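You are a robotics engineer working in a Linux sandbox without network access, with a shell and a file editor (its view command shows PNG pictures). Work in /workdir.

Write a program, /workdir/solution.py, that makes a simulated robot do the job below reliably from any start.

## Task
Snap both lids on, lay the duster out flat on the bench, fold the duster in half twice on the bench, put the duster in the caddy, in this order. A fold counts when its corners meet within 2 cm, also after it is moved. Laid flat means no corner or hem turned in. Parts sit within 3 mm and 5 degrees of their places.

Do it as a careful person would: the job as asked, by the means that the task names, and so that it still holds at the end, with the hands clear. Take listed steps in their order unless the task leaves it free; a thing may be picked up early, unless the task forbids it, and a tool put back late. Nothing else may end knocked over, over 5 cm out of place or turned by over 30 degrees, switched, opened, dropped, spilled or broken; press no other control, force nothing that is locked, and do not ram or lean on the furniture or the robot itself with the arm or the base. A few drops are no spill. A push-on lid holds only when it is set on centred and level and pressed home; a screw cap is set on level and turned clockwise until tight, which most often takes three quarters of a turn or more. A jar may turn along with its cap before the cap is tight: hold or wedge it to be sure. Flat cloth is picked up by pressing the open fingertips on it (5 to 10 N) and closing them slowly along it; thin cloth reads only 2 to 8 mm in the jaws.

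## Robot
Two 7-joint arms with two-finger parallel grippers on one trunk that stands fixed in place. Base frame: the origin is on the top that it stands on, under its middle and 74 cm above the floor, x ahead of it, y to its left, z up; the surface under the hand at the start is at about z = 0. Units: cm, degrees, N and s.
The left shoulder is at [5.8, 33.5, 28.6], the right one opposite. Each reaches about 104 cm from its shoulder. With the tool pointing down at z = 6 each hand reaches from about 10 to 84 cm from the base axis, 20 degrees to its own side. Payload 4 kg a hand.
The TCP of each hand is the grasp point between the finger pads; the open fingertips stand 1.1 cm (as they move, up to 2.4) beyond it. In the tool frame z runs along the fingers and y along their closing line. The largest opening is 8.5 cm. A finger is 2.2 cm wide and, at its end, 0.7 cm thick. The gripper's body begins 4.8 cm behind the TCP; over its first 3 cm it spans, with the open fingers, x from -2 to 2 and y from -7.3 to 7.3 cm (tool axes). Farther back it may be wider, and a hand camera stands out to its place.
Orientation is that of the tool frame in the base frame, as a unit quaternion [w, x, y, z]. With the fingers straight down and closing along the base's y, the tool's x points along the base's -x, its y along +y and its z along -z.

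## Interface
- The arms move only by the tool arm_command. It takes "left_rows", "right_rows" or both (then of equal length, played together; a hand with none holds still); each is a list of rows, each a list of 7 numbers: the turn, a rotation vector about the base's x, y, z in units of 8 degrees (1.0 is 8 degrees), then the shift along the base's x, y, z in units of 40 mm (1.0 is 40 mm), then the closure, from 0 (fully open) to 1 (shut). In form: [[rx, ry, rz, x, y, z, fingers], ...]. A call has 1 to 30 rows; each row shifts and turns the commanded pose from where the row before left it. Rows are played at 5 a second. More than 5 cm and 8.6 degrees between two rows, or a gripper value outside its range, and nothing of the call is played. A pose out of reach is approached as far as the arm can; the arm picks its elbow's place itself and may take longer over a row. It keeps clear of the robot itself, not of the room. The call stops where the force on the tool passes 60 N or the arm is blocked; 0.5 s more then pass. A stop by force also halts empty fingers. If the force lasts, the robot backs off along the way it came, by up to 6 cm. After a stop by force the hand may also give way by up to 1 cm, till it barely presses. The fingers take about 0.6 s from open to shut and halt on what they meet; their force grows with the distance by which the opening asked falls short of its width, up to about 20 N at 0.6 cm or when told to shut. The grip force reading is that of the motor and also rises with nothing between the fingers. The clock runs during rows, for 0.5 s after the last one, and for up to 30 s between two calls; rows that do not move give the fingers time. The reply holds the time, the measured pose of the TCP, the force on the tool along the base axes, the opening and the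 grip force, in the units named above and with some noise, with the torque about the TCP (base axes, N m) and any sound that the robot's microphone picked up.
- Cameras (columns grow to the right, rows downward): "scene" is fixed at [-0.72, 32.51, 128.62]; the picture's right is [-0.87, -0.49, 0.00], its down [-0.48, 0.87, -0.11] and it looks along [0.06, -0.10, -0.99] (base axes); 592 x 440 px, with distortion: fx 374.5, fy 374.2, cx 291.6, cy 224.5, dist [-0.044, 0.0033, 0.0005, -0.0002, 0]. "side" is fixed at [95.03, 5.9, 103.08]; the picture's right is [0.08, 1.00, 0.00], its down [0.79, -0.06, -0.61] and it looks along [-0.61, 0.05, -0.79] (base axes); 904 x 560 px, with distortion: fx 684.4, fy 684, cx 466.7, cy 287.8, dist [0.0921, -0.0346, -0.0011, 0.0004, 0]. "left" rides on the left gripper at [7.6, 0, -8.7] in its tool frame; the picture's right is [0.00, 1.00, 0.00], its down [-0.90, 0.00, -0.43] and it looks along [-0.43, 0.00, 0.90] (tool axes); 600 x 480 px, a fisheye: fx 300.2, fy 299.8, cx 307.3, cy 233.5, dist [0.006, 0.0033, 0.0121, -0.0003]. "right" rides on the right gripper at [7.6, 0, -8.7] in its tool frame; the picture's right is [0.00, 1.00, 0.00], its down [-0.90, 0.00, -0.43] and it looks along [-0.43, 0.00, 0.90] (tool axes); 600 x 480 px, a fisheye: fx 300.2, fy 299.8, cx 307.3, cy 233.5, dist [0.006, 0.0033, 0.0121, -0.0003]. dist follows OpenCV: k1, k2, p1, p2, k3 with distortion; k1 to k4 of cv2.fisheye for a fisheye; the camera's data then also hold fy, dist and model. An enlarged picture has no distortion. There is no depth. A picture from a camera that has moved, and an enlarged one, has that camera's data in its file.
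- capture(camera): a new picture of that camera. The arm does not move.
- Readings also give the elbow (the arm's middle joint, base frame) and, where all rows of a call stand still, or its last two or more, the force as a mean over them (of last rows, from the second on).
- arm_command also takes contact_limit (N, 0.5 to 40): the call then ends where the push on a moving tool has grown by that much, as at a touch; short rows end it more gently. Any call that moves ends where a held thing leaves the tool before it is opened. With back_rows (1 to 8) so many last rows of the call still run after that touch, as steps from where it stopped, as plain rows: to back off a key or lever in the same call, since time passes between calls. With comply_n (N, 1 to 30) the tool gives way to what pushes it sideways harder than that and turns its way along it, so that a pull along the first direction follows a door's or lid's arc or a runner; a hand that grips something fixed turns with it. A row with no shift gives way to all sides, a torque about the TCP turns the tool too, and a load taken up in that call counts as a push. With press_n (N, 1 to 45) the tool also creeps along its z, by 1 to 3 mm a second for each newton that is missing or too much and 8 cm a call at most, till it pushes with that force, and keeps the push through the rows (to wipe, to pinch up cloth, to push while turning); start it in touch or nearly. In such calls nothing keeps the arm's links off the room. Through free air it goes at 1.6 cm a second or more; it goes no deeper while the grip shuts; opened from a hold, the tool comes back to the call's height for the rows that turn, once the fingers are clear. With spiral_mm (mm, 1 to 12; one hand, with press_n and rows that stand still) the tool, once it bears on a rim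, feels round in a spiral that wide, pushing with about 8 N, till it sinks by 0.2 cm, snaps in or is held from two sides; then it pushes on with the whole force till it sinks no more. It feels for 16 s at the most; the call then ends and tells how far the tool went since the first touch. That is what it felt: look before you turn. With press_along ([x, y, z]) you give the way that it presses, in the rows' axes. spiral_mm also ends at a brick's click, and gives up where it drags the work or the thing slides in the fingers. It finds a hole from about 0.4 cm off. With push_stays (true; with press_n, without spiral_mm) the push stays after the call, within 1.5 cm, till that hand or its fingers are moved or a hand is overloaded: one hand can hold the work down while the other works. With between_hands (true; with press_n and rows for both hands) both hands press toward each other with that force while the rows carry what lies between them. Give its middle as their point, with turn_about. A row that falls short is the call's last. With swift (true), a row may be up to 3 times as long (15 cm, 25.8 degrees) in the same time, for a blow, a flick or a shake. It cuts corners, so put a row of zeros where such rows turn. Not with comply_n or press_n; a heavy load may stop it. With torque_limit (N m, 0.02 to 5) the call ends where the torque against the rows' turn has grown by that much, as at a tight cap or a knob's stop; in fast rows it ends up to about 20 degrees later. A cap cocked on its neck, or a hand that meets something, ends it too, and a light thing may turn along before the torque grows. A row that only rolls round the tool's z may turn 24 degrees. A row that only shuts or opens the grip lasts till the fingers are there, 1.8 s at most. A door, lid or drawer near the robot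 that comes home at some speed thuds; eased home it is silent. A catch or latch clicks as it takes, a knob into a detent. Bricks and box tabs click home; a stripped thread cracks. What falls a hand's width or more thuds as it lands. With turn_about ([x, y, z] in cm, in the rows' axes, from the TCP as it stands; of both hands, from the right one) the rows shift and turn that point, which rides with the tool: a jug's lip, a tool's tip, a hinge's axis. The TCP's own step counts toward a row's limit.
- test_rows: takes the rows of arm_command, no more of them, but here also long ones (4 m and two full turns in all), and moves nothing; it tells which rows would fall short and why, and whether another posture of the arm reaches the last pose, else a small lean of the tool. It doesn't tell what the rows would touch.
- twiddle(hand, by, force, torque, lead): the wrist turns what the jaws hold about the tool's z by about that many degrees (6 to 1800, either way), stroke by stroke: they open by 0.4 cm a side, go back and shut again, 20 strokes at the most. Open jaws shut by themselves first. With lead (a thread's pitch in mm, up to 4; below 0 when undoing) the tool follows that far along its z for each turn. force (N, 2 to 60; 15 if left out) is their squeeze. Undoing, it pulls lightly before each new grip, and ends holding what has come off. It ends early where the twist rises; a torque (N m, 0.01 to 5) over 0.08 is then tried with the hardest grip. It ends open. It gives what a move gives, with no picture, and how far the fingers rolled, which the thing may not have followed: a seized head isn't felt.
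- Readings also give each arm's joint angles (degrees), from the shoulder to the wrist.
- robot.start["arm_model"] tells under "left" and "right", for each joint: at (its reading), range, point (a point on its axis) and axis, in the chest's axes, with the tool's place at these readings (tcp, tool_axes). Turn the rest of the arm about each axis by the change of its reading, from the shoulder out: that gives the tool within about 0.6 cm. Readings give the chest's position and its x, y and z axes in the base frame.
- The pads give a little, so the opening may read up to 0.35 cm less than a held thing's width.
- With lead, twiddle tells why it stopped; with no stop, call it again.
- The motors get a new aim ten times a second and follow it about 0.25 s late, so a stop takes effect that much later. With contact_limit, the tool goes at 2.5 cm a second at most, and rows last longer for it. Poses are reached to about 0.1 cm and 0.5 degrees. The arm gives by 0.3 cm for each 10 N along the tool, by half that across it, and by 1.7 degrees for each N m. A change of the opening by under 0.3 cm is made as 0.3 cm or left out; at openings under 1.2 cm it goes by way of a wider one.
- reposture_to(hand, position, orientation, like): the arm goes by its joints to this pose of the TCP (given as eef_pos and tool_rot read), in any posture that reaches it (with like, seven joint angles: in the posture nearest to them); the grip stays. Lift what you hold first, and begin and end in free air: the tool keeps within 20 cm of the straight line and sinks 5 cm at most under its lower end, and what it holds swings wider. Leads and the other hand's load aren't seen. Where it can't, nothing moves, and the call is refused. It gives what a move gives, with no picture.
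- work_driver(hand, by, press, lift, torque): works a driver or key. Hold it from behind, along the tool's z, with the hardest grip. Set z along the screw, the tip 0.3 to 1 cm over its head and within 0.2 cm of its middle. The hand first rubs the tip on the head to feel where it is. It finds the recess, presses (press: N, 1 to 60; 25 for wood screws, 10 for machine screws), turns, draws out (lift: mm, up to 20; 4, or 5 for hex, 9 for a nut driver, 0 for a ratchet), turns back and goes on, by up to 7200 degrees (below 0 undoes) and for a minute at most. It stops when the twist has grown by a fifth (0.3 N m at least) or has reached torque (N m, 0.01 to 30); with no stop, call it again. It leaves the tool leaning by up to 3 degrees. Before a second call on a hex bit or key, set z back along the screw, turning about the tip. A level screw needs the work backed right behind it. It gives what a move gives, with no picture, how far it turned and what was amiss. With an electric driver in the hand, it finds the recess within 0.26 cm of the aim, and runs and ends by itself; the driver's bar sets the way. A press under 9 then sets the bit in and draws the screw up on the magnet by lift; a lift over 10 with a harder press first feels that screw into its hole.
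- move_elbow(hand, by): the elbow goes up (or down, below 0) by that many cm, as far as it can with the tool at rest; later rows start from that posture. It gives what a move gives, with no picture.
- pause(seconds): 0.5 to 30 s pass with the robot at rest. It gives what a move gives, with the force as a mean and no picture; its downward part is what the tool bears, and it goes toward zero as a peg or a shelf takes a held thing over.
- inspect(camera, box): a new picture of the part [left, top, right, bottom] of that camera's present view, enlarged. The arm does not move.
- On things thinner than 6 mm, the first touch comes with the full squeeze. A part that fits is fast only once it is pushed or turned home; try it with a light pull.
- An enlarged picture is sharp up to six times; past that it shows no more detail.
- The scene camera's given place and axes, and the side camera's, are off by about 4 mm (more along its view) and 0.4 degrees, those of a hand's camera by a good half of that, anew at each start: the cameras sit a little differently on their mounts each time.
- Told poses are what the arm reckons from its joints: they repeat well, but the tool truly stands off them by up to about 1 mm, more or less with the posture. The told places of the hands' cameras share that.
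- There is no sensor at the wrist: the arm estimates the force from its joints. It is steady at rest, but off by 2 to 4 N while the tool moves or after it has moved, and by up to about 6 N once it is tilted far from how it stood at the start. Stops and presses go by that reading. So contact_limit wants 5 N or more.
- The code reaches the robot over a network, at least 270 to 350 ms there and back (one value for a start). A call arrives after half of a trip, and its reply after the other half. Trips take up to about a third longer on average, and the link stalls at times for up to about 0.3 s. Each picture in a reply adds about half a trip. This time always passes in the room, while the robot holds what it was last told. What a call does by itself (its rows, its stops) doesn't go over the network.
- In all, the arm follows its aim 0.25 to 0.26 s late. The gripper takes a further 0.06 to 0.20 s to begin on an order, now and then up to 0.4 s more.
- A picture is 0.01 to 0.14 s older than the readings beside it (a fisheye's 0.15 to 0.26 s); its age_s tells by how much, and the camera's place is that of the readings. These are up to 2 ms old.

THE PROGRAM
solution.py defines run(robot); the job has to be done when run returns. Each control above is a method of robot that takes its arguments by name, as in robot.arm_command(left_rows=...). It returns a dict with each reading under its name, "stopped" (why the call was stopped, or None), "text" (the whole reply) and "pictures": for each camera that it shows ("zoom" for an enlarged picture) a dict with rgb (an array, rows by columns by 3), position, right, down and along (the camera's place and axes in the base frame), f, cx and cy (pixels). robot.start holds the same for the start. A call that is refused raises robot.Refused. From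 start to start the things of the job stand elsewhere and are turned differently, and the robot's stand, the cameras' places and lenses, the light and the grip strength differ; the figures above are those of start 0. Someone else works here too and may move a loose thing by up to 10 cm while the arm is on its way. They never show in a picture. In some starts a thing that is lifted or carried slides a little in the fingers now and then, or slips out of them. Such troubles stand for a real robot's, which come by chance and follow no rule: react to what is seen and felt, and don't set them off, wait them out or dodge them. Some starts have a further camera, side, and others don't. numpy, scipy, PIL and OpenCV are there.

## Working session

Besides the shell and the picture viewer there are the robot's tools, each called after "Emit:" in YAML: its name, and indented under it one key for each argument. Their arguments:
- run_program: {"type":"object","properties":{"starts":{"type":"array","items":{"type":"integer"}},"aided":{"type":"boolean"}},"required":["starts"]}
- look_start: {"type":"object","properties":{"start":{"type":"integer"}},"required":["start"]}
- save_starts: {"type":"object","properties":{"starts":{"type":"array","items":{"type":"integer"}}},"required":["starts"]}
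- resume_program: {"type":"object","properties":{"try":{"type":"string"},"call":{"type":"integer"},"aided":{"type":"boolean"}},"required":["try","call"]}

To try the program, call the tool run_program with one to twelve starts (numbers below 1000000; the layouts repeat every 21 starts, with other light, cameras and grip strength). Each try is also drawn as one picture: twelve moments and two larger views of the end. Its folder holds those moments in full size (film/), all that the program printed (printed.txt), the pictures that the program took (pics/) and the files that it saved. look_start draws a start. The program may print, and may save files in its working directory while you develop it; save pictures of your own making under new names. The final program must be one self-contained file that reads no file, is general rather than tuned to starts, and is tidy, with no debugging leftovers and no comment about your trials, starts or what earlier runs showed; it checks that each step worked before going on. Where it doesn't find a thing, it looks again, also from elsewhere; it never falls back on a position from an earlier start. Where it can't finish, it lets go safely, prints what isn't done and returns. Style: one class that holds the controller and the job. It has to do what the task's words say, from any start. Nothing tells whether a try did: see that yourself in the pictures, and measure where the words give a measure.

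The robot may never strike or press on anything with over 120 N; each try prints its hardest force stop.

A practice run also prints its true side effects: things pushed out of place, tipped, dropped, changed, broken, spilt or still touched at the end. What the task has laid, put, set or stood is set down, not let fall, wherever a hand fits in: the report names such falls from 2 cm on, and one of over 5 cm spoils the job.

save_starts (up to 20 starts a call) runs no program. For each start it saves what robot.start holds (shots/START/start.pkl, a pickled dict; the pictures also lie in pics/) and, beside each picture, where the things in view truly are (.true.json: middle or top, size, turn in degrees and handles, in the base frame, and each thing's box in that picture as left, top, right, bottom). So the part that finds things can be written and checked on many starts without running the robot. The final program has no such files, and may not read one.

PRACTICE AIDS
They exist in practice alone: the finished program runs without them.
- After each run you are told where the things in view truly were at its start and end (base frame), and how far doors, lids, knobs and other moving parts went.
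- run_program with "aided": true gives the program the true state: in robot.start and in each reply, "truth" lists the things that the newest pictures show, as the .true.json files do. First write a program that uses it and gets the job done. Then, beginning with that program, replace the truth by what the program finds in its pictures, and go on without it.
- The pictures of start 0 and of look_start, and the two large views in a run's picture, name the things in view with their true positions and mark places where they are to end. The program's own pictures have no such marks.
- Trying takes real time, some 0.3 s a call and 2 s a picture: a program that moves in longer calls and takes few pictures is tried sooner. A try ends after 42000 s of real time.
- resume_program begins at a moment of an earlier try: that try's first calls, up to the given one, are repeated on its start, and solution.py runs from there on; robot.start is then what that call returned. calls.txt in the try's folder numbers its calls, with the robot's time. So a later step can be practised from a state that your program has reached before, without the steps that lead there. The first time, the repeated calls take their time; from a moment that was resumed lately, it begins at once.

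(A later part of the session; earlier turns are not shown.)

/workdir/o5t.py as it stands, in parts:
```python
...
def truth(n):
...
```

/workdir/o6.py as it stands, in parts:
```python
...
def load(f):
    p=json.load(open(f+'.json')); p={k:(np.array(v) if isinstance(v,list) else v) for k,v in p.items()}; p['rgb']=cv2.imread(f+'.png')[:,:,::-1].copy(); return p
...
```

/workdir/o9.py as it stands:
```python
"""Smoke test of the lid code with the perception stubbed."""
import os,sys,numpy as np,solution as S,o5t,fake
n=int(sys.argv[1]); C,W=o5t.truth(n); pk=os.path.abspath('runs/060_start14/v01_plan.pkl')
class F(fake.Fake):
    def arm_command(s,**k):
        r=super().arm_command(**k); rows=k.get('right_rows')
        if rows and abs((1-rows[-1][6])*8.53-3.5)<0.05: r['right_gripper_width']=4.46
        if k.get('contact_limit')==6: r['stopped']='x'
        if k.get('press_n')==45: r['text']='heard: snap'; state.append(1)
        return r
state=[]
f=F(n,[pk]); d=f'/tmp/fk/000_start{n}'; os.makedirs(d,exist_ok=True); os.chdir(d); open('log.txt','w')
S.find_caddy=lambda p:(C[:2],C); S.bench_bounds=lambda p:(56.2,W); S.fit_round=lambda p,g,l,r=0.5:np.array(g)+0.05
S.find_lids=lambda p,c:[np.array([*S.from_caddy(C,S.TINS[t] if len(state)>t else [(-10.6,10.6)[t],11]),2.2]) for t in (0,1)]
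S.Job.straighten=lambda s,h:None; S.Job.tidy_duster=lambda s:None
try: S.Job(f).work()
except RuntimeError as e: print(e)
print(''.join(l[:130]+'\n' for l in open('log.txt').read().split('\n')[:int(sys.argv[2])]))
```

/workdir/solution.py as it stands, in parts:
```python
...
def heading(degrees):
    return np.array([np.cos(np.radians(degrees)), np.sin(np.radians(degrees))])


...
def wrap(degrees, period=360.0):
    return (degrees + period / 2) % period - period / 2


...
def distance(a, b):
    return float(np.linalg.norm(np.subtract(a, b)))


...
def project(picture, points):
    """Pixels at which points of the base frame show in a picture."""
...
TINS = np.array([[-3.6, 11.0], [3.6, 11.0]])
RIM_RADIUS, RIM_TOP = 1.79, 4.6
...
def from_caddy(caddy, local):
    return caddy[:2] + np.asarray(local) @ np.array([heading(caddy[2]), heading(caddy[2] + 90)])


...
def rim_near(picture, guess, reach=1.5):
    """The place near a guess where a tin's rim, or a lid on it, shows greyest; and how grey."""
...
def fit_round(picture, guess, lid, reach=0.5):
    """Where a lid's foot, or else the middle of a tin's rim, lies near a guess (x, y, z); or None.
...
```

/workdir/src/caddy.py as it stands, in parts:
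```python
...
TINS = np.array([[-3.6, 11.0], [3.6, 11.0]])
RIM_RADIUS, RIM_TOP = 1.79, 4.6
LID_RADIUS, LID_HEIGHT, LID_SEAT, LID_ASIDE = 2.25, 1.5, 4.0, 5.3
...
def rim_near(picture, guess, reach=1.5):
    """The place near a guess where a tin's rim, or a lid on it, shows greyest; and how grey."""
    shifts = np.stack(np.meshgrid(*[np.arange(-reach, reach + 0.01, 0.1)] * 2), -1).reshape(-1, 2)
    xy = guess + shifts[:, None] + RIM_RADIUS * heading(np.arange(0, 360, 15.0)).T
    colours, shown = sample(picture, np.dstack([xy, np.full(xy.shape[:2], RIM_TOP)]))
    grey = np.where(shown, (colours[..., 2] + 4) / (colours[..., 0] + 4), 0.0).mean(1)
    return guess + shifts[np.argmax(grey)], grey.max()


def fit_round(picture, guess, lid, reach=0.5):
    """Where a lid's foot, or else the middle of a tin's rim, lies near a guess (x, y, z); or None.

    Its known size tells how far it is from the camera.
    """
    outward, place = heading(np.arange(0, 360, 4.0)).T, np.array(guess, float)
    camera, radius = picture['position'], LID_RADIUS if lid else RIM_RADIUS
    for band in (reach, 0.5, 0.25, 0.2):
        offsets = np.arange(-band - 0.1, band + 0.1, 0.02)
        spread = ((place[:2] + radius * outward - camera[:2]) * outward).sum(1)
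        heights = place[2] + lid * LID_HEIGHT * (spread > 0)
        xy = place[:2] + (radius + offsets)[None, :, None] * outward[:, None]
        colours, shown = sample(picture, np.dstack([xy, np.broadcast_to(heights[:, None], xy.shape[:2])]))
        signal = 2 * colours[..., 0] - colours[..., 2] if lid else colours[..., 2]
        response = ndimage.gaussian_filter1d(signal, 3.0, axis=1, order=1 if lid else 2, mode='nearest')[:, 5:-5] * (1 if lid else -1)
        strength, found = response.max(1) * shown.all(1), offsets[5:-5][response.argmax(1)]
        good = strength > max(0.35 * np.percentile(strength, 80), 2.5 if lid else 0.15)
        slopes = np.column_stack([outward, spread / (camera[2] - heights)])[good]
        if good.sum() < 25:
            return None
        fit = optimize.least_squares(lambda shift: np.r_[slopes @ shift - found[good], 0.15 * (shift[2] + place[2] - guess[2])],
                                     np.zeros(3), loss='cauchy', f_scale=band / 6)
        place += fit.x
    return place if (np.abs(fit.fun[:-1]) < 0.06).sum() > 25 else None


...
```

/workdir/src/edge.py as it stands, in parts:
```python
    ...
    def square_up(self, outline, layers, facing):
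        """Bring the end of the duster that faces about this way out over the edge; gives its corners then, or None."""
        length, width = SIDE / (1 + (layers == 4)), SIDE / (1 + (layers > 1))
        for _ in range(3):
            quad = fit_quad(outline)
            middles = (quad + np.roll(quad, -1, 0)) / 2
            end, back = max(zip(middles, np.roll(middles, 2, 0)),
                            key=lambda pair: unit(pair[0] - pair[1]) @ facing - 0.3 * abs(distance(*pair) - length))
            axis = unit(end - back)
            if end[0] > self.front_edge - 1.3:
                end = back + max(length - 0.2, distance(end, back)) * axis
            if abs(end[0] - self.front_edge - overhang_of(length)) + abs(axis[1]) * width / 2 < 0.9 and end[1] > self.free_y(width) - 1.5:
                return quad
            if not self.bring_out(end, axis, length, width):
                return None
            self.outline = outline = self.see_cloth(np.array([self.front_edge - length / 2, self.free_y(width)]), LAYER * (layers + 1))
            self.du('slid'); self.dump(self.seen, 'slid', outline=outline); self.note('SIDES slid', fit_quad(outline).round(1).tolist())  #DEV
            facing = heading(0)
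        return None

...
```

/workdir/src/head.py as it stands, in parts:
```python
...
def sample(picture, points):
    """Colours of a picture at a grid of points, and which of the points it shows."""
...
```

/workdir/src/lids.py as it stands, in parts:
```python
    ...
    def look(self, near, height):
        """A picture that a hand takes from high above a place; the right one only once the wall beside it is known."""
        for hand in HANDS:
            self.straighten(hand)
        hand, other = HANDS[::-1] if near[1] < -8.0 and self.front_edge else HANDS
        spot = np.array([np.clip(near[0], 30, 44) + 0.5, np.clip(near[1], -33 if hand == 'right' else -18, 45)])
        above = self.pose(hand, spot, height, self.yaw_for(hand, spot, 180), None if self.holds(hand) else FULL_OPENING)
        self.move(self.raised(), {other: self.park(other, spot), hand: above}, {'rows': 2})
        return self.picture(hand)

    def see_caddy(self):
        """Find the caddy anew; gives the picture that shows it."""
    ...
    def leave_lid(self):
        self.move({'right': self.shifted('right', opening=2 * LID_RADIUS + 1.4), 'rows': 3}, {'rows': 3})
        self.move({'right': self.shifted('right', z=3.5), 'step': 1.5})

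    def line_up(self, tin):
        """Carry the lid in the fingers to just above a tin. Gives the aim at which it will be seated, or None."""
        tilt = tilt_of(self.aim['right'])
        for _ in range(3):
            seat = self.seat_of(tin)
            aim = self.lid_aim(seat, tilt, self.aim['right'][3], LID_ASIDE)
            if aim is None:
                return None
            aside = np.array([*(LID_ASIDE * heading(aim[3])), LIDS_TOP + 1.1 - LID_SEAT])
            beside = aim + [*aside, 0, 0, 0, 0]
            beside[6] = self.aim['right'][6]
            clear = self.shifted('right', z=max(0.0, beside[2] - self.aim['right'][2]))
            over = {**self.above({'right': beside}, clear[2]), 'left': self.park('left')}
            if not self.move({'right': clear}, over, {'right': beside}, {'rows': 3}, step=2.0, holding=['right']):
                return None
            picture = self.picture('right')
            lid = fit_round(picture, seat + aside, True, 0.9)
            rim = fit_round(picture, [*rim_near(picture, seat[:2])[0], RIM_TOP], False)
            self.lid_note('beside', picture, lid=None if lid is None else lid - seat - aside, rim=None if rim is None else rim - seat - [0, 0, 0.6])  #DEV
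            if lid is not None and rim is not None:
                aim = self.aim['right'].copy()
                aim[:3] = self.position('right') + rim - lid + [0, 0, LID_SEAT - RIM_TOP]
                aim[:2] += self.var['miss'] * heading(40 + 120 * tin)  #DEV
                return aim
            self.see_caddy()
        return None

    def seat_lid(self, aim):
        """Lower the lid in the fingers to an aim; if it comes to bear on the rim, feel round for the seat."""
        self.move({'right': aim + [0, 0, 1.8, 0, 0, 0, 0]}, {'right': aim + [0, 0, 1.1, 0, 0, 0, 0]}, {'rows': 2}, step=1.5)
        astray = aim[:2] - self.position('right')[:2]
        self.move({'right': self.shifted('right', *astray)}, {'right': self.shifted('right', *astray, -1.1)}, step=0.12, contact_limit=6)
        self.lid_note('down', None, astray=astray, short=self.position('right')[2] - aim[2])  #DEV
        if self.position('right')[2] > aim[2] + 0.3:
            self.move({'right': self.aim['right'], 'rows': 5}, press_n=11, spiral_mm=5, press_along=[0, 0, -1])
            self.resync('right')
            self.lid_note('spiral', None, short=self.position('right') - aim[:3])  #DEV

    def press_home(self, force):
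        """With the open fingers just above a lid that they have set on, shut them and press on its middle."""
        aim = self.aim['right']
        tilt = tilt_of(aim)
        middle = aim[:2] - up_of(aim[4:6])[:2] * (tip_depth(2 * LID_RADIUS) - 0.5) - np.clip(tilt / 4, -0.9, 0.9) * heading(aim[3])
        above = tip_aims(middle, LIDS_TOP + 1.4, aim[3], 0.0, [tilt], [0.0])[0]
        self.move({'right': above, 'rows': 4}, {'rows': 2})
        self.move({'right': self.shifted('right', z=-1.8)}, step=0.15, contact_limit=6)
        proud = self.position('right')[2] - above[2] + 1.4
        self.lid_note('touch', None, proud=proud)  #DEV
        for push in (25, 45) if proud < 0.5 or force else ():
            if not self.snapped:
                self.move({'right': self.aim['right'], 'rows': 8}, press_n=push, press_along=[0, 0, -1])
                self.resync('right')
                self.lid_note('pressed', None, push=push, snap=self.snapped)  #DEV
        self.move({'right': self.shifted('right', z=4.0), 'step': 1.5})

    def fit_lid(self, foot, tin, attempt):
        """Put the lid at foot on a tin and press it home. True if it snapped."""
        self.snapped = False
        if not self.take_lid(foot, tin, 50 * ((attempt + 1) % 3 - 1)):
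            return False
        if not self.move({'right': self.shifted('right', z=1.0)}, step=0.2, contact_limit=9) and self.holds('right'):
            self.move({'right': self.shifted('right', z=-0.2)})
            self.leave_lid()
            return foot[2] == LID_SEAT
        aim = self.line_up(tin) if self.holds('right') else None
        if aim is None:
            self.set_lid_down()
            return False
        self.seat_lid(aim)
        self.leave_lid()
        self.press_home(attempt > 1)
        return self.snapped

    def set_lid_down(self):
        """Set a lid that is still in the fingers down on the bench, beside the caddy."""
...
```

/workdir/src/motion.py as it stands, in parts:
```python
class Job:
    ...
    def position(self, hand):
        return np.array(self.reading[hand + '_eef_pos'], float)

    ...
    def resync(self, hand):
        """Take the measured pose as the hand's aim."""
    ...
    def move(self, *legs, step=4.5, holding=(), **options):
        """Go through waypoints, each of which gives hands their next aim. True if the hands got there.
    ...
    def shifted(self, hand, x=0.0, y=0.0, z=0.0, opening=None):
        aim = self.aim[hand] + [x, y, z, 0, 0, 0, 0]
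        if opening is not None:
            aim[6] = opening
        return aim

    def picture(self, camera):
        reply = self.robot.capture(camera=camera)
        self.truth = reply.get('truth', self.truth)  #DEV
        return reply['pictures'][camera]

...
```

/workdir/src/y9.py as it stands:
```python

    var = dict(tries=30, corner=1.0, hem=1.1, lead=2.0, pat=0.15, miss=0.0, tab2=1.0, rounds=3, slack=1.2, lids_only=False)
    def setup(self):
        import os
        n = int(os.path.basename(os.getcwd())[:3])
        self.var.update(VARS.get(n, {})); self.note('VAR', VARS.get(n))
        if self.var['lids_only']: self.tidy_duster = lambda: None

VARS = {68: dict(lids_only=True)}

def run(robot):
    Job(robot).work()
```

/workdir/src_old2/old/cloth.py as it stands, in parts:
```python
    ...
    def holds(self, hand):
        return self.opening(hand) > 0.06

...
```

```bash
cd /workdir; cat > o11.py <<'E'
"""Rim fits on the saved close-ups: error of rim minus lid against the truth."""
import pickle,glob,cv2,sys,numpy as np,solution as S,o5t
from solution import *
rows=[];ims=[]
for d in sorted(glob.glob('runs/06[789]_start*')):
    fs=sorted(glob.glob(d+'/l[0-9]*.pkl')); bias=None
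    for f in fs:
        if 'found' in f: last=pickle.load(open(f,'rb'))['truth']; continue
        D=pickle.load(open(f,'rb')); pic=D['pic']; cam=np.array(pic['position'])
        lids=[np.array([*t['centre'][:2],t['foot_top_z'][0]]) for t in D['truth'] if t['name']=='pot lid']
        if 'over' in f:
            l=min(lids,key=lambda l:distance(project(pic,l),[305,200])); s=fit_round(pic,l+[.3,-.3,0],True,1.2); bias=None if s is None else s[2]-l[2]; continue
        c=[t for t in last if t['name']=='caddy' and 'top' in t]
        if not c: continue
        c=c[0]; C=np.array([*(c['top'][:2]+3.6*heading(c['yaw']+270)),wrap(c['yaw']+180)])
        l=max(lids,key=lambda l:l[2]); tin=min(from_caddy(C,TINS),key=lambda t:distance(project(pic,[*t,4.6]),[305,130]))
        lid=fit_round(pic,l+[.2,-.2,0],True,.9); out=[]
        for g in ([0,0],[.6,.5],[-.7,.3],[.2,-.8]):
            rim=fit_round(pic,[*rim_near(pic,tin+g)[0],RIM_TOP],False); out.append(rim)
        ok=[r for r in out if r is not None]
        if not ok or lid is None: print(f,'none',len(ok),lid); continue
        e=np.array([r-lid-(np.array([*tin,RIM_TOP])-l) for r in ok]); w=np.argmax(np.linalg.norm(e[:,:2],axis=1)); rim=ok[w]
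        ob=np.degrees(np.arctan2(distance(cam[:2],tin),cam[2]-4.6))
        rows.append((np.linalg.norm(e[w,:2]),f[5:],len(ok),e[w].round(2).tolist(),'zr',round(rim[2]-RIM_TOP,2),'zl',round(lid[2]-l[2],2),'bias',bias and round(bias,2),'obl',round(ob)))
        p=project(pic,rim).astype(int); im=pic['rgb'][:,:,::-1]; im=cv2.resize(im,None,fx=2,fy=2)
        for q in project(pic,np.column_stack([rim[:2]+RIM_RADIUS*heading(np.arange(0,360,15.)).T,np.full(24,rim[2])])): cv2.circle(im,tuple((2*q+.5).astype(int)),1,(255,0,0),-1)
        im=cv2.copyMakeBorder(im,150,150,150,150,0); ims.append(im[2*p[1]:2*p[1]+300,2*p[0]:2*p[0]+300])
o=np.argsort([-r[0] for r in rows])
for k in o[:int(sys.argv[1])]: print(*rows[k][1:])
print(len(rows),'median',np.median([r[0] for r in rows]).round(2),'zr-bias sd',np.std([r[5]-r[9] for r in rows if r[9] is not None]).round(2),'zr-zl sd',np.std([r[5]-r[7] for r in rows]).round(2))
cv2.imwrite('v/m.png',np.vstack([np.hstack([ims[k] for k in o[j:j+4]]) for j in (0,4)]))
E
python3 o11.py 12
```

```text
runs/067_start0/l03_beside.pkl none 0 [ 29.61132977 -28.90229641   5.90237771]
068_start13/l06_beside.pkl 4 [0.89, -0.3, 0.88] zr 0.56 zl -0.32 bias -0.34 obl 36
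067_start2/l06_beside.pkl 4 [0.18, -0.4, 0.06] zr -0.07 zl -0.13 bias -0.14 obl 13
068_start20/l08_beside.pkl 4 [0.39, -0.01, 0.02] zr 0.18 zl 0.16 bias 0.11 obl 10
067_start18/l10_beside.pkl 4 [0.29, 0.16, 0.3] zr 0.13 zl -0.17 bias -0.32 obl 29
067_start8/l08_beside.pkl 4 [0.22, 0.2, 0.31] zr 0.45 zl 0.14 bias 0.07 obl 35
068_start10/l03_beside.pkl 4 [0.23, 0.19, 0.39] zr -0.12 zl -0.51 bias -0.61 obl 23
067_start15/l06_beside.pkl 3 [-0.09, -0.26, 0.08] zr 0.23 zl 0.15 bias 0.27 obl 6
068_start8/l03_beside.pkl 4 [0.24, 0.1, 0.32] zr 0.49 zl 0.17 bias 0.04 obl 31
067_start11/l08_beside.pkl 4 [0.24, -0.08, 0.14] zr 0.05 zl -0.08 bias -0.08 obl 11
067_start11/l05_beside.pkl 4 [0.23, -0.06, -0.02] zr -0.04 zl -0.03 bias -0.12 obl 32
068_start17/l09_beside.pkl 4 [0.23, 0.05, 0.03] zr -0.13 zl -0.15 bias -0.24 obl 12
067_start16/l03_beside.pkl 4 [0.08, -0.22, 0.71] zr 0.39 zl -0.32 bias -0.27 obl 3
47 median 0.14 zr-bias sd 0.18 zr-zl sd 0.17
```

View /workdir/v/m.png

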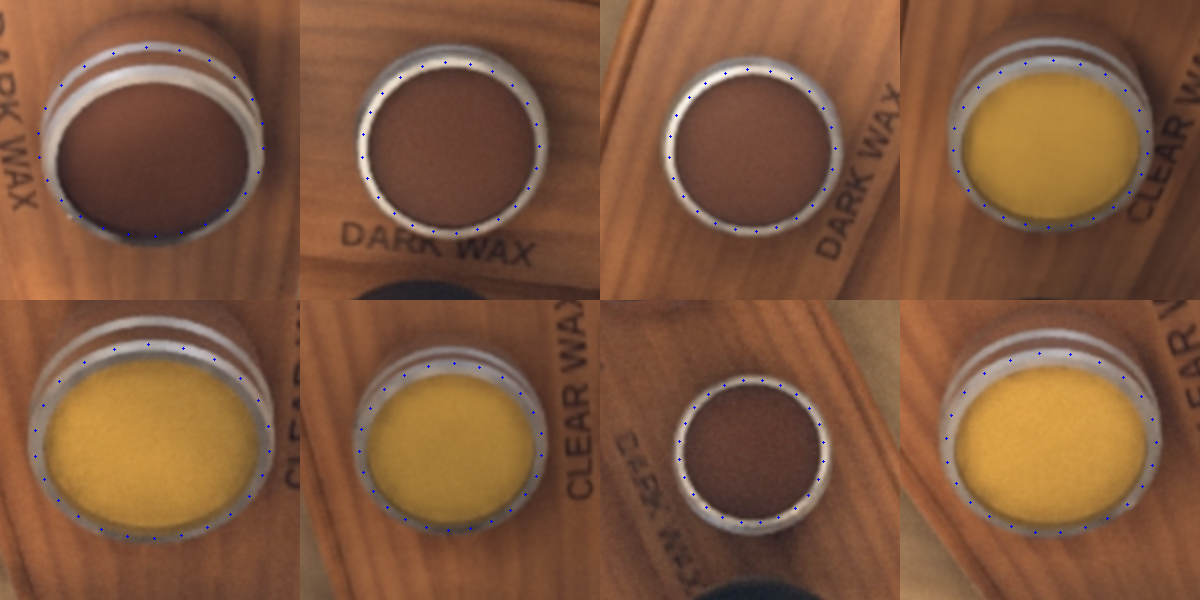

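```bash
cd /workdir; python3 - <<'E'
s=open('src/caddy.py').read()
def sub(a,b):
    global s
    assert s.count(a)==1,a
    s=s.replace(a,b)
sub("RIM_RADIUS, RIM_TOP = 1.79, 4.6","RIM_RADIUS, RIM_TOP = 1.66, 4.6")
sub("""    xy = guess + shifts[:, None] + RIM_RADIUS * heading(np.arange(0, 360, 15.0)).T
    colours, shown = sample(picture, np.dstack([xy, np.full(xy.shape[:2], RIM_TOP)]))
    grey = np.where(shown, (colours[..., 2] + 4) / (colours[..., 0] + 4), 0.0).mean(1)
    return guess + shifts[np.argmax(grey)], grey.max()
""","""    greys = []
    for radius in (RIM_RADIUS + 0.15, RIM_RADIUS - 0.3):
        xy = guess + shifts[:, None] + radius * heading(np.arange(0, 360, 15.0)).T
        colours, shown = sample(picture, np.dstack([xy, np.full(xy.shape[:2], RIM_TOP)]))
        greys.append(np.where(shown, (colours[..., 2] + 4) / (colours[..., 0] + 4), 0.0).mean(1))
    best = np.argmax(greys[0] - 0.6 * greys[1])
    return guess + shifts[best], greys[0][best]
""")
sub("""        signal = 2 * colours[..., 0] - colours[..., 2] if lid else colours[..., 2]
        response = ndimage.gaussian_filter1d(signal, 3.0, axis=1, order=1 if lid else 2, mode='nearest')[:, 5:-5] * (1 if lid else -1)
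        strength, found = response.max(1) * shown.all(1), offsets[5:-5][response.argmax(1)]
        good = strength > max(0.35 * np.percentile(strength, 80), 2.5 if lid else 0.15)
""","""        signal = colours @ ([2.0, 0.0, -1.0] if lid else [-0.8, 0.0, 2.0])
        response = ndimage.gaussian_filter1d(signal, 3.0, axis=1, order=1, mode='nearest')[:, 5:-5]
        strength = response.max(1) * shown.all(1)
        peaks = (response == ndimage.maximum_filter1d(response, 9, axis=1)) & (response >= (0.95 if lid else 0.4) * strength[:, None])
        found, good = offsets[5:-5][peaks.argmax(1)], strength > max(0.2 * np.percentile(strength, 80), 2.5)
""")
sub("""or else the middle of a tin's rim, lies""","""or else the mouth of a tin, lies""")
open('src/caddy.py','w').write(s)
E
./mk.sh cloth.py lids.py edge.py top.py y9.py; sed -i "s/^cv2.imwrite/print('mean zr-zl',np.mean([r[5]-r[7] for r in rows]).round(2))\ncv2.imwrite/" o11.py; python3 o11.py 10;  python3 o5.py | cut -c1-50
```

```text
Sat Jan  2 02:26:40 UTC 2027
runs/067_start0/l03_beside.pkl none 0 [ 29.60920326 -28.90245791   5.90463145]
067_start2/l06_beside.pkl 4 [0.25, -0.38, 0.33] zr 0.2 zl -0.13 bias -0.14 obl 13
068_start20/l08_beside.pkl 4 [0.42, 0.03, 0.29] zr 0.45 zl 0.16 bias 0.12 obl 10
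067_start11/l05_beside.pkl 4 [0.39, -0.06, 0.23] zr 0.21 zl -0.02 bias -0.12 obl 32
068_start12/l06_beside.pkl 4 [0.28, -0.07, 0.21] zr -0.32 zl -0.52 bias -0.66 obl 30
068_start17/l09_beside.pkl 4 [0.28, 0.08, 0.33] zr 0.18 zl -0.15 bias -0.25 obl 12
067_start11/l08_beside.pkl 4 [0.26, -0.11, 0.4] zr 0.32 zl -0.08 bias -0.08 obl 11
067_start15/l06_beside.pkl 4 [-0.07, -0.22, 0.45] zr 0.58 zl 0.13 bias 0.26 obl 6
067_start18/l10_beside.pkl 4 [0.18, 0.14, 0.21] zr 0.04 zl -0.17 bias -0.32 obl 29
067_start1/l06_beside.pkl 4 [0.22, 0.05, 0.27] zr -0.2 zl -0.48 bias -0.57 obl 18
067_start16/l03_beside.pkl 4 [0.12, -0.19, 0.33] zr 0.0 zl -0.32 bias -0.24 obl 3
47 median 0.16 zr-bias sd 0.05 zr-zl sd 0.06
mean zr-zl 0.34
0 cam [38.  4.] caddy [-0.   0.5 -0.7] edge 56.38 
10 cam [38.  5.] caddy [-0.1 -0.3  0.3] edge 56.22
12 cam [38.  5.] caddy [ 0.3 -0.2  0.1] edge 57.28
14 cam [38. -3.] caddy [-0.5  1.  -0. ] edge 55.78
16 cam [40. 10.] caddy [-0.4 -0.   0.1] edge 56.38
18 cam [42.  0.] caddy [0.1 0.5 0.2] edge 56.22 wa
19 cam [44.  6.] caddy [-0.1  0.   0.4] edge 56.38
2 cam [41.  7.] caddy [0.5 0.8 0.4] edge 56.52 wal
3 cam [39. -7.] caddy [-0.2  0.2 -0.3] edge 56.52 
4 cam [41.  6.] caddy [-0.1  0.2 -0. ] edge 56.52 
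7 cam [40.  7.] caddy [-0.3  0.3  0.6] edge 55.92 
9 cam [38.  5.] caddy [-0.   0.3  0.2] edge 56.82 
```

```bash
cd /workdir; sed -i 's/RIM_RADIUS, RIM_TOP = 1.66/RIM_RADIUS, RIM_TOP = 1.72/; s/(RIM_RADIUS + 0.15, RIM_RADIUS - 0.3)/(RIM_RADIUS + 0.1, RIM_RADIUS - 0.35)/' src/caddy.py; ./mk.sh cloth.py lids.py edge.py top.py y9.py; python3 o11.py 8; for r in 060 063; do grep -h -o "OFF[0-9.]*" runs/${r}_start*/log.txt | sort | uniq -c | tr '\n' ' '; echo; done; grep -h "OFF" runs/060_start*/log.txt | cut -c1-200 | head -20
```

```text
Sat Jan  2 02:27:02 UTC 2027
runs/067_start0/l03_beside.pkl none 0 [ 29.60920326 -28.90245791   5.90463145]
067_start2/l06_beside.pkl 4 [0.16, -0.42, -0.08] zr -0.21 zl -0.13 bias -0.14 obl 13
068_start20/l08_beside.pkl 4 [0.37, -0.03, -0.15] zr 0.01 zl 0.16 bias 0.12 obl 10
067_start15/l06_beside.pkl 4 [-0.1, -0.27, -0.06] zr 0.06 zl 0.13 bias 0.26 obl 6
067_start16/l03_beside.pkl 4 [0.15, -0.17, -0.16] zr -0.49 zl -0.32 bias -0.24 obl 3
067_start11/l08_beside.pkl 4 [0.22, -0.05, -0.01] zr -0.1 zl -0.08 bias -0.08 obl 11
068_start17/l09_beside.pkl 4 [0.21, 0.04, -0.1] zr -0.25 zl -0.15 bias -0.25 obl 12
067_start11/l05_beside.pkl 4 [0.19, -0.05, -0.09] zr -0.12 zl -0.02 bias -0.12 obl 32
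067_start15/l03_beside.pkl 4 [-0.08, -0.18, -0.09] zr 0.09 zl 0.17 bias 0.25 obl 6
47 median 0.09 zr-bias sd 0.09 zr-zl sd 0.05
mean zr-zl -0.1
     44 OFF0.5      46 OFF0.6      17 OFF0.7       4 OFF0.8       1 OFF0.9       3 OFF1.0       1 OFF18.5       1 OFF32.7 

  . t=35.5 (72s) L [35.9, 5.0, 2.8] y-202 l0 F[1, -2, 7] w0.68 g10.0 OFF0.5 
  . t=53.1 (133s) R [39.9, 14.1, 2.4] y-235 l6 F[0, -1, 6] w4.48 g0.5 OFF0.5 
  . t=55.9 (157s) L [33.8, 26.7, 2.7] y-55 l4 F[-3, -2, 13] w0.64 g10.6 R [41.7, 15.4, 2.7] y-235 l6 F[-2, -1, 8] w0.32 g8.6 OFF0.5 
  . t=95.8 (273s) L [26.5, 19.6, 2.6] y-193 l0 F[-1, -6, 14] w0.28 g5.9 R [50.5, 14.4, 2.7] y-13 l0 F[-1, -1, 6] w0.36 g26.7 OFF0.5 
  . t=135.6 (394s) R [49.9, 28.0, 2.5] y-138 l22 F[2, 1, 6] w4.6 g0.2 OFF0.6 
  . t=144.4 (443s) L [27.0, 30.2, 2.8] y-138 l22 F[3, 0, 8] w0.32 g9.3 OFF0.6 R [49.5, 28.3, 2.8] y-138 l22 F[-2, 1, 5] w0.6 g3.8 OFF0.6 
  . t=194.3 (530s) L [48.5, 30.2, 2.3] y-95 l0 F[-2, -1, 9] w4.56 g1.8 R [47.0, 11.9, 2.4] y-275 l0 F[0, 0, 8] w4.67 g1.0 OFF0.6 
  . t=197.1 (547s) L [46.3, 30.4, 2.6] y-95 l0 F[4, 2, 11] w0.24 g12.6 OFF0.6 R [44.9, 12.1, 2.7] y-275 l0 F[3, 0, 6] w0.8 g23.6 OFF0.7 
  . t=232.1 (639s) R [26.4, 5.4, 2.4] y-42 l0 F[0, 0, 7] w4.52 g1.4 OFF0.5 
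  . t=240.8 (685s) L [25.5, 29.1, 2.7] y-222 l12 F[2, -1, 10] w0.28 g26.9 R [26.4, 5.6, 2.6] y-42 l0 F[2, 3, 8] w0.36 g11.7 OFF0.6 
  . t=274.5 (779s) L [30.3, 32.7, 2.7] y-97 l20 F[0, -1, 11] w0.24 g27.4 R [27.2, 9.8, 2.7] y-97 l0 F[-2, 1, 9] w0.32 g8.5 OFF0.5 
  . t=341.1 (975s) L [26.0, 31.8, 2.7] y-90 l10 F[2, -1, 3] w0.28 g6.2 R [25.8, 6.0, 3.1] y-90 l0 F[1, 0, 7] w0.32 g5.3 OFF0.6 
  . t=401.5 (1226s) R [45.6, 9.8, 1.2] y-173 l0 F[-2, -2, 7] w8.56 g0.2 OFF0.6 
  . t=566.9 (1641s) L [49.0, 34.2, 2.3] y-89 l0 F[-2, 1, 11] w4.67 g1.6 OFF0.5 R [49.3, 6.4, 2.4] y-89 l0 F[1, 0, 5] w4.64 g0.6 
  . t=570.7 (1662s) L [47.0, 34.2, 2.6] y-89 l0 F[5, 0, 9] w0.24 g26.8 OFF0.7 R [47.3, 6.4, 2.6] y-89 l0 F[4, -1, 6] w0.28 g10.2 OFF0.5 
  . t=91.2 (219s) L [26.5, 15.2, 2.3] y-202 l0 F[-2, 0, 12] w4.64 g1.5 OFF0.6 R [49.5, 6.0, 2.4] y-22 l0 F[-1, -1, 6] w4.56 g1.0 OFF0.6 
  . t=95.1 (236s) L [27.4, 17.2, 2.6] y-202 l0 F[0, -4, 6] w0.28 g5.0 R [50.4, 8.1, 2.6] y-22 l0 F[-1, -2, 7] w0.4 g5.4 OFF0.7 
  . t=172.6 (452s) L [32.0, 22.1, 3.0] y-48 l0 F[-3, -3, 8] w0.48 g14.5 OFF0.5 R [45.0, 7.7, 2.6] y-228 l0 F[-2, 0, 7] w0.28 g10.4 
  . t=255.2 (696s) R [48.0, 9.8, 2.3] y-219 l4 F[-1, 0, 8] w4.6 g1.1 OFF0.6 
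  . t=258.0 (710s) L [38.8, 20.3, 2.8] y-39 l6 F[-2, -3, 5] w0.4 g5.3 R [49.4, 11.6, 2.6] y-219 l4 F[-2, -1, 10] w0.48 g1.8 OFF0.7 
```

```bash
cd /workdir; sed -i 's/RIM_RADIUS, RIM_TOP = 1.72/RIM_RADIUS, RIM_TOP = 1.71/' src/caddy.py; python3 - <<'E'
s=open('src/lids.py').read()
def sub(a,b):
    global s
    assert s.count(a)==1,a
    s=s.replace(a,b)
sub("""hand: above}, {'rows': 2})
        return self.picture(hand)""","""hand: above}, {'rows': 2})
        self.resync(hand)
        self.resync(other)
        return self.picture(hand)""")
sub("""        self.move({'right': self.shifted('right', z=3.5), 'step': 1.5})
""","""        self.move({'right': self.shifted('right', z=3.5), 'step': 1.5})
        self.resync('right')
""")
sub("""                aim = self.aim['right'].copy()
                aim[:3] = self.position('right') + rim - lid + [0, 0, LID_SEAT - RIM_TOP]
""","""                self.resync('right')
                aim = self.shifted('right', *(rim - lid + [0, 0, LID_SEAT - RIM_TOP]))
""")
sub('''if it comes to bear on the rim, feel round for the seat."""''','''if it comes to bear on the rim, feel round for the seat. True if it sank in."""''')
sub("""short=self.position('right') - aim[:3])  #DEV
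""","""short=self.position('right') - aim[:3])  #DEV
        return self.snapped or self.position('right')[2] < aim[2] + 0.32
""")
sub("""        aim = self.line_up(tin) if self.holds('right') else None
        if aim is None:
            self.set_lid_down()
            return False
        self.seat_lid(aim)
""","""        for _ in range(3):
            aim = self.line_up(tin) if self.holds('right') else None
            if aim is None:
                self.set_lid_down()
                return False
            if self.seat_lid(aim):
                break
""")
sub("""        self.move({'right': self.shifted('right', z=4.0), 'step': 1.5})
""","""        self.move({'right': self.shifted('right', z=4.0), 'step': 1.5})
        self.resync('right')
""")
open('src/lids.py','w').write(s)
E
./mk.sh cloth.py lids.py edge.py top.py y9.py; python3 o9.py 13 3; cat fake.py | head -80; cat sm.sh fe.py
```

```text
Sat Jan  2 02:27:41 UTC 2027
The job is done.
VAR None
  . t=6.8 (0s) L [42.9, 3.1, 32.5] y-241 l0 F[0, 0, 0] w8.52 g20 R [56.1, -25.5, 28.4] y-237 l0 F[0, 0, 0] w8.52 g20 
  . t=11.1 (0s) L [42.5, -12.0, 35.0] y-180 l0 F[0, 0, 0] w8.53 g20 R [62.0, -33.0, 26.0] y-360 l0 F[0, 0, 0] w8.53 g20 

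"""Kinematic stand-in used to catch slips of the pen before a real run."""
import pickle, sys, os, glob, numpy as np, importlib.util
from scipy.spatial.transform import Rotation as R
class Fake:
    class Refused(Exception): pass
    def __init__(s, start, pkls):
        s.start = pickle.load(open(f'/workdir/shots/{start}/start.pkl','rb')); s.r = dict(s.start); s.pk = pkls; s.k = 0
        s.r['clock']=0
        import json; t=json.load(open(f'/workdir/shots/{start}/pics/000_scene.true.json')); s.start['truth']=t if isinstance(t,list) else t['things']
    def arm_command(s, left_rows=None, right_rows=None, **o):
        r = s.r = dict(s.r); r['stopped']=None; r['text']=''
        for h, rows in (('left',left_rows),('right',right_rows)):
            if not rows: continue
            assert 0<len(rows)<=30
            w,x,y,z=r[h+'_tool_rot']; q=R.from_quat([x,y,z,w]); p=np.array(r[h+'_eef_pos'],float)
            for row in rows:
                assert np.linalg.norm(row[:3])*8<=8.6 and np.linalg.norm(row[3:6])*4<=5.0 and 0<=row[6]<=1,row
                q=R.from_rotvec(np.array(row[:3])*8,degrees=True)*q; p=p+4*np.array(row[3:6])
            x,y,z,w=q.as_quat(); r[h+'_tool_rot']=[w,x,y,z]; r[h+'_eef_pos']=p.tolist()
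            wd=r[h+'_gripper_width']=round(max(0.5,(1-rows[-1][6])*8.53),2); r[h+'_grip_force']=20
            r[h+'_contact_force']=[0,0,max(0,32*(np.sqrt(5.715**2-(wd/2-.6)**2)-3.305+0.12-p[2]))]
        r['clock']=round(r['clock']+0.85+0.2*len(left_rows or right_rows),1)
        return r
    def test_rows(s, **k): return {'text':'every row is in reach'}
    def reposture_to(s, **k): return s.r
    def capture(s, camera):
        if camera=='side': return {'pictures':{'side':s.start['pictures']['side']}}
        d=pickle.load(open(s.pk[min(s.k,len(s.pk)-1)],'rb')); s.k+=1
        return {'pictures':{camera:d['pic']},'truth':d['truth']}
    def inspect(s, camera, box): return {'pictures':{'zoom':s.start['pictures']['scene']}}
if __name__=='__main__':
    pk=[os.path.abspath(p) for p in sys.argv[2:]]
    d='/tmp/fk/'+os.environ.get('N','000')+'_start'+sys.argv[1]; os.makedirs(d,exist_ok=True); os.chdir(d); [os.remove(f) for f in glob.glob('*')]
    sp=importlib.util.spec_from_file_location('sol','/workdir/solution.py'); m=importlib.util.module_from_spec(sp); sp.loader.exec_module(m)
    m.run(Fake(int(sys.argv[1]),pk))
#!/bin/bash
# one line of spreading and one of folding for each start of a run
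for d in $(ls -d runs/$1_start* | sort -V); do echo -n "${d##*start}:"; awk '
$1=="SHAPE"{printf " a%s", $4; if($4>880) printf "[%.1f,%.1f]", $6, $7}
$1=="SPAN"{printf "(%.0f)", $3} $1=="SLIP"{printf "!"} $1=="TEST"{printf "T"}
/^NOTE by hem/{printf "H"} /^NOTE draw back/{printf "B"} /^NOTE no/{printf "<no %s>", $3}
/^SIDES slid/{printf " s"} /^PINCH scoop/{gsub(/[][,]/,""); printf "{%s %s}", $4, (NF>5?$5:"")}
/^NOTE near/{printf " t%s", $NF}
/^GAPS/{printf " %s=%s", $2, $NF} /^VAR caddy/{printf " lane%s %s", $(NF-2), ($NF=="True"?"one":"")}
/^NOTE [A-Z]/{$1=""; printf " <%s>", $0}' $d/log.txt; echo; done
"""Signed fold errors (top minus bottom; x, y) at each stage, for left and right corner pairs."""
import sys,re,glob,ast,numpy as np
for d in sorted(sum((glob.glob(f'runs/{n}_start*') for n in sys.argv[1:]),[]),key=lambda d:(d[5:8],int(d.split('start')[1]))):
    L=open(d+'/log.txt').read().split('\n'); rec=None; out=[]
    for l in L:
        m=re.match(r'DUSTER (\w+) own (\[\[.*?\]\])',l)
        if m:
            c=np.array(ast.literal_eval(m[2]))
            if m[1]=='slid': slid=c; rec={'near':[]}
            elif rec is not None: rec[m[1]]=c
            if m[1]=='off' and rec and rec['near']:
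                o=np.argsort(slid[:,0]); lo=o[:2][np.argsort(-slid[o[:2],1])]; hi=o[2:][np.argsort(-slid[o[2:],1])]
                f=lambda a:' '.join(f'{v:+.1f}' for v in np.ravel(a))
                s=f"ov {f(slid[hi,0]-55.5)} drawn {f(rec['shut'][lo,0]-slid[lo,0])} tabz {f(rec['held'][hi,2])} est {f([n[2] for n in rec['near']])}"
                if abs(slid[lo[0],1]-slid[lo[1],1])>20: s+=f" see {f(np.array(rec['near'])[:,:2]-rec['shut'][lo,:2])}"
                s+=f" moved {f(rec['held'][lo,0]-rec['shut'][lo,0])} | ex {f((c[hi]-c[lo])[:,0])} ey {f((c[hi]-c[lo])[:,1])} z {c[:,2].max()}"
                print(d[5:].replace('_start','/'),s); rec=None
        m=re.match(r'NOTE near \[\s*(\S+)\s+(\S+?)\s*\] tab (\S+)',l)
        if m and rec is not None: rec['near'].append([float(v) for v in m.groups()])
```

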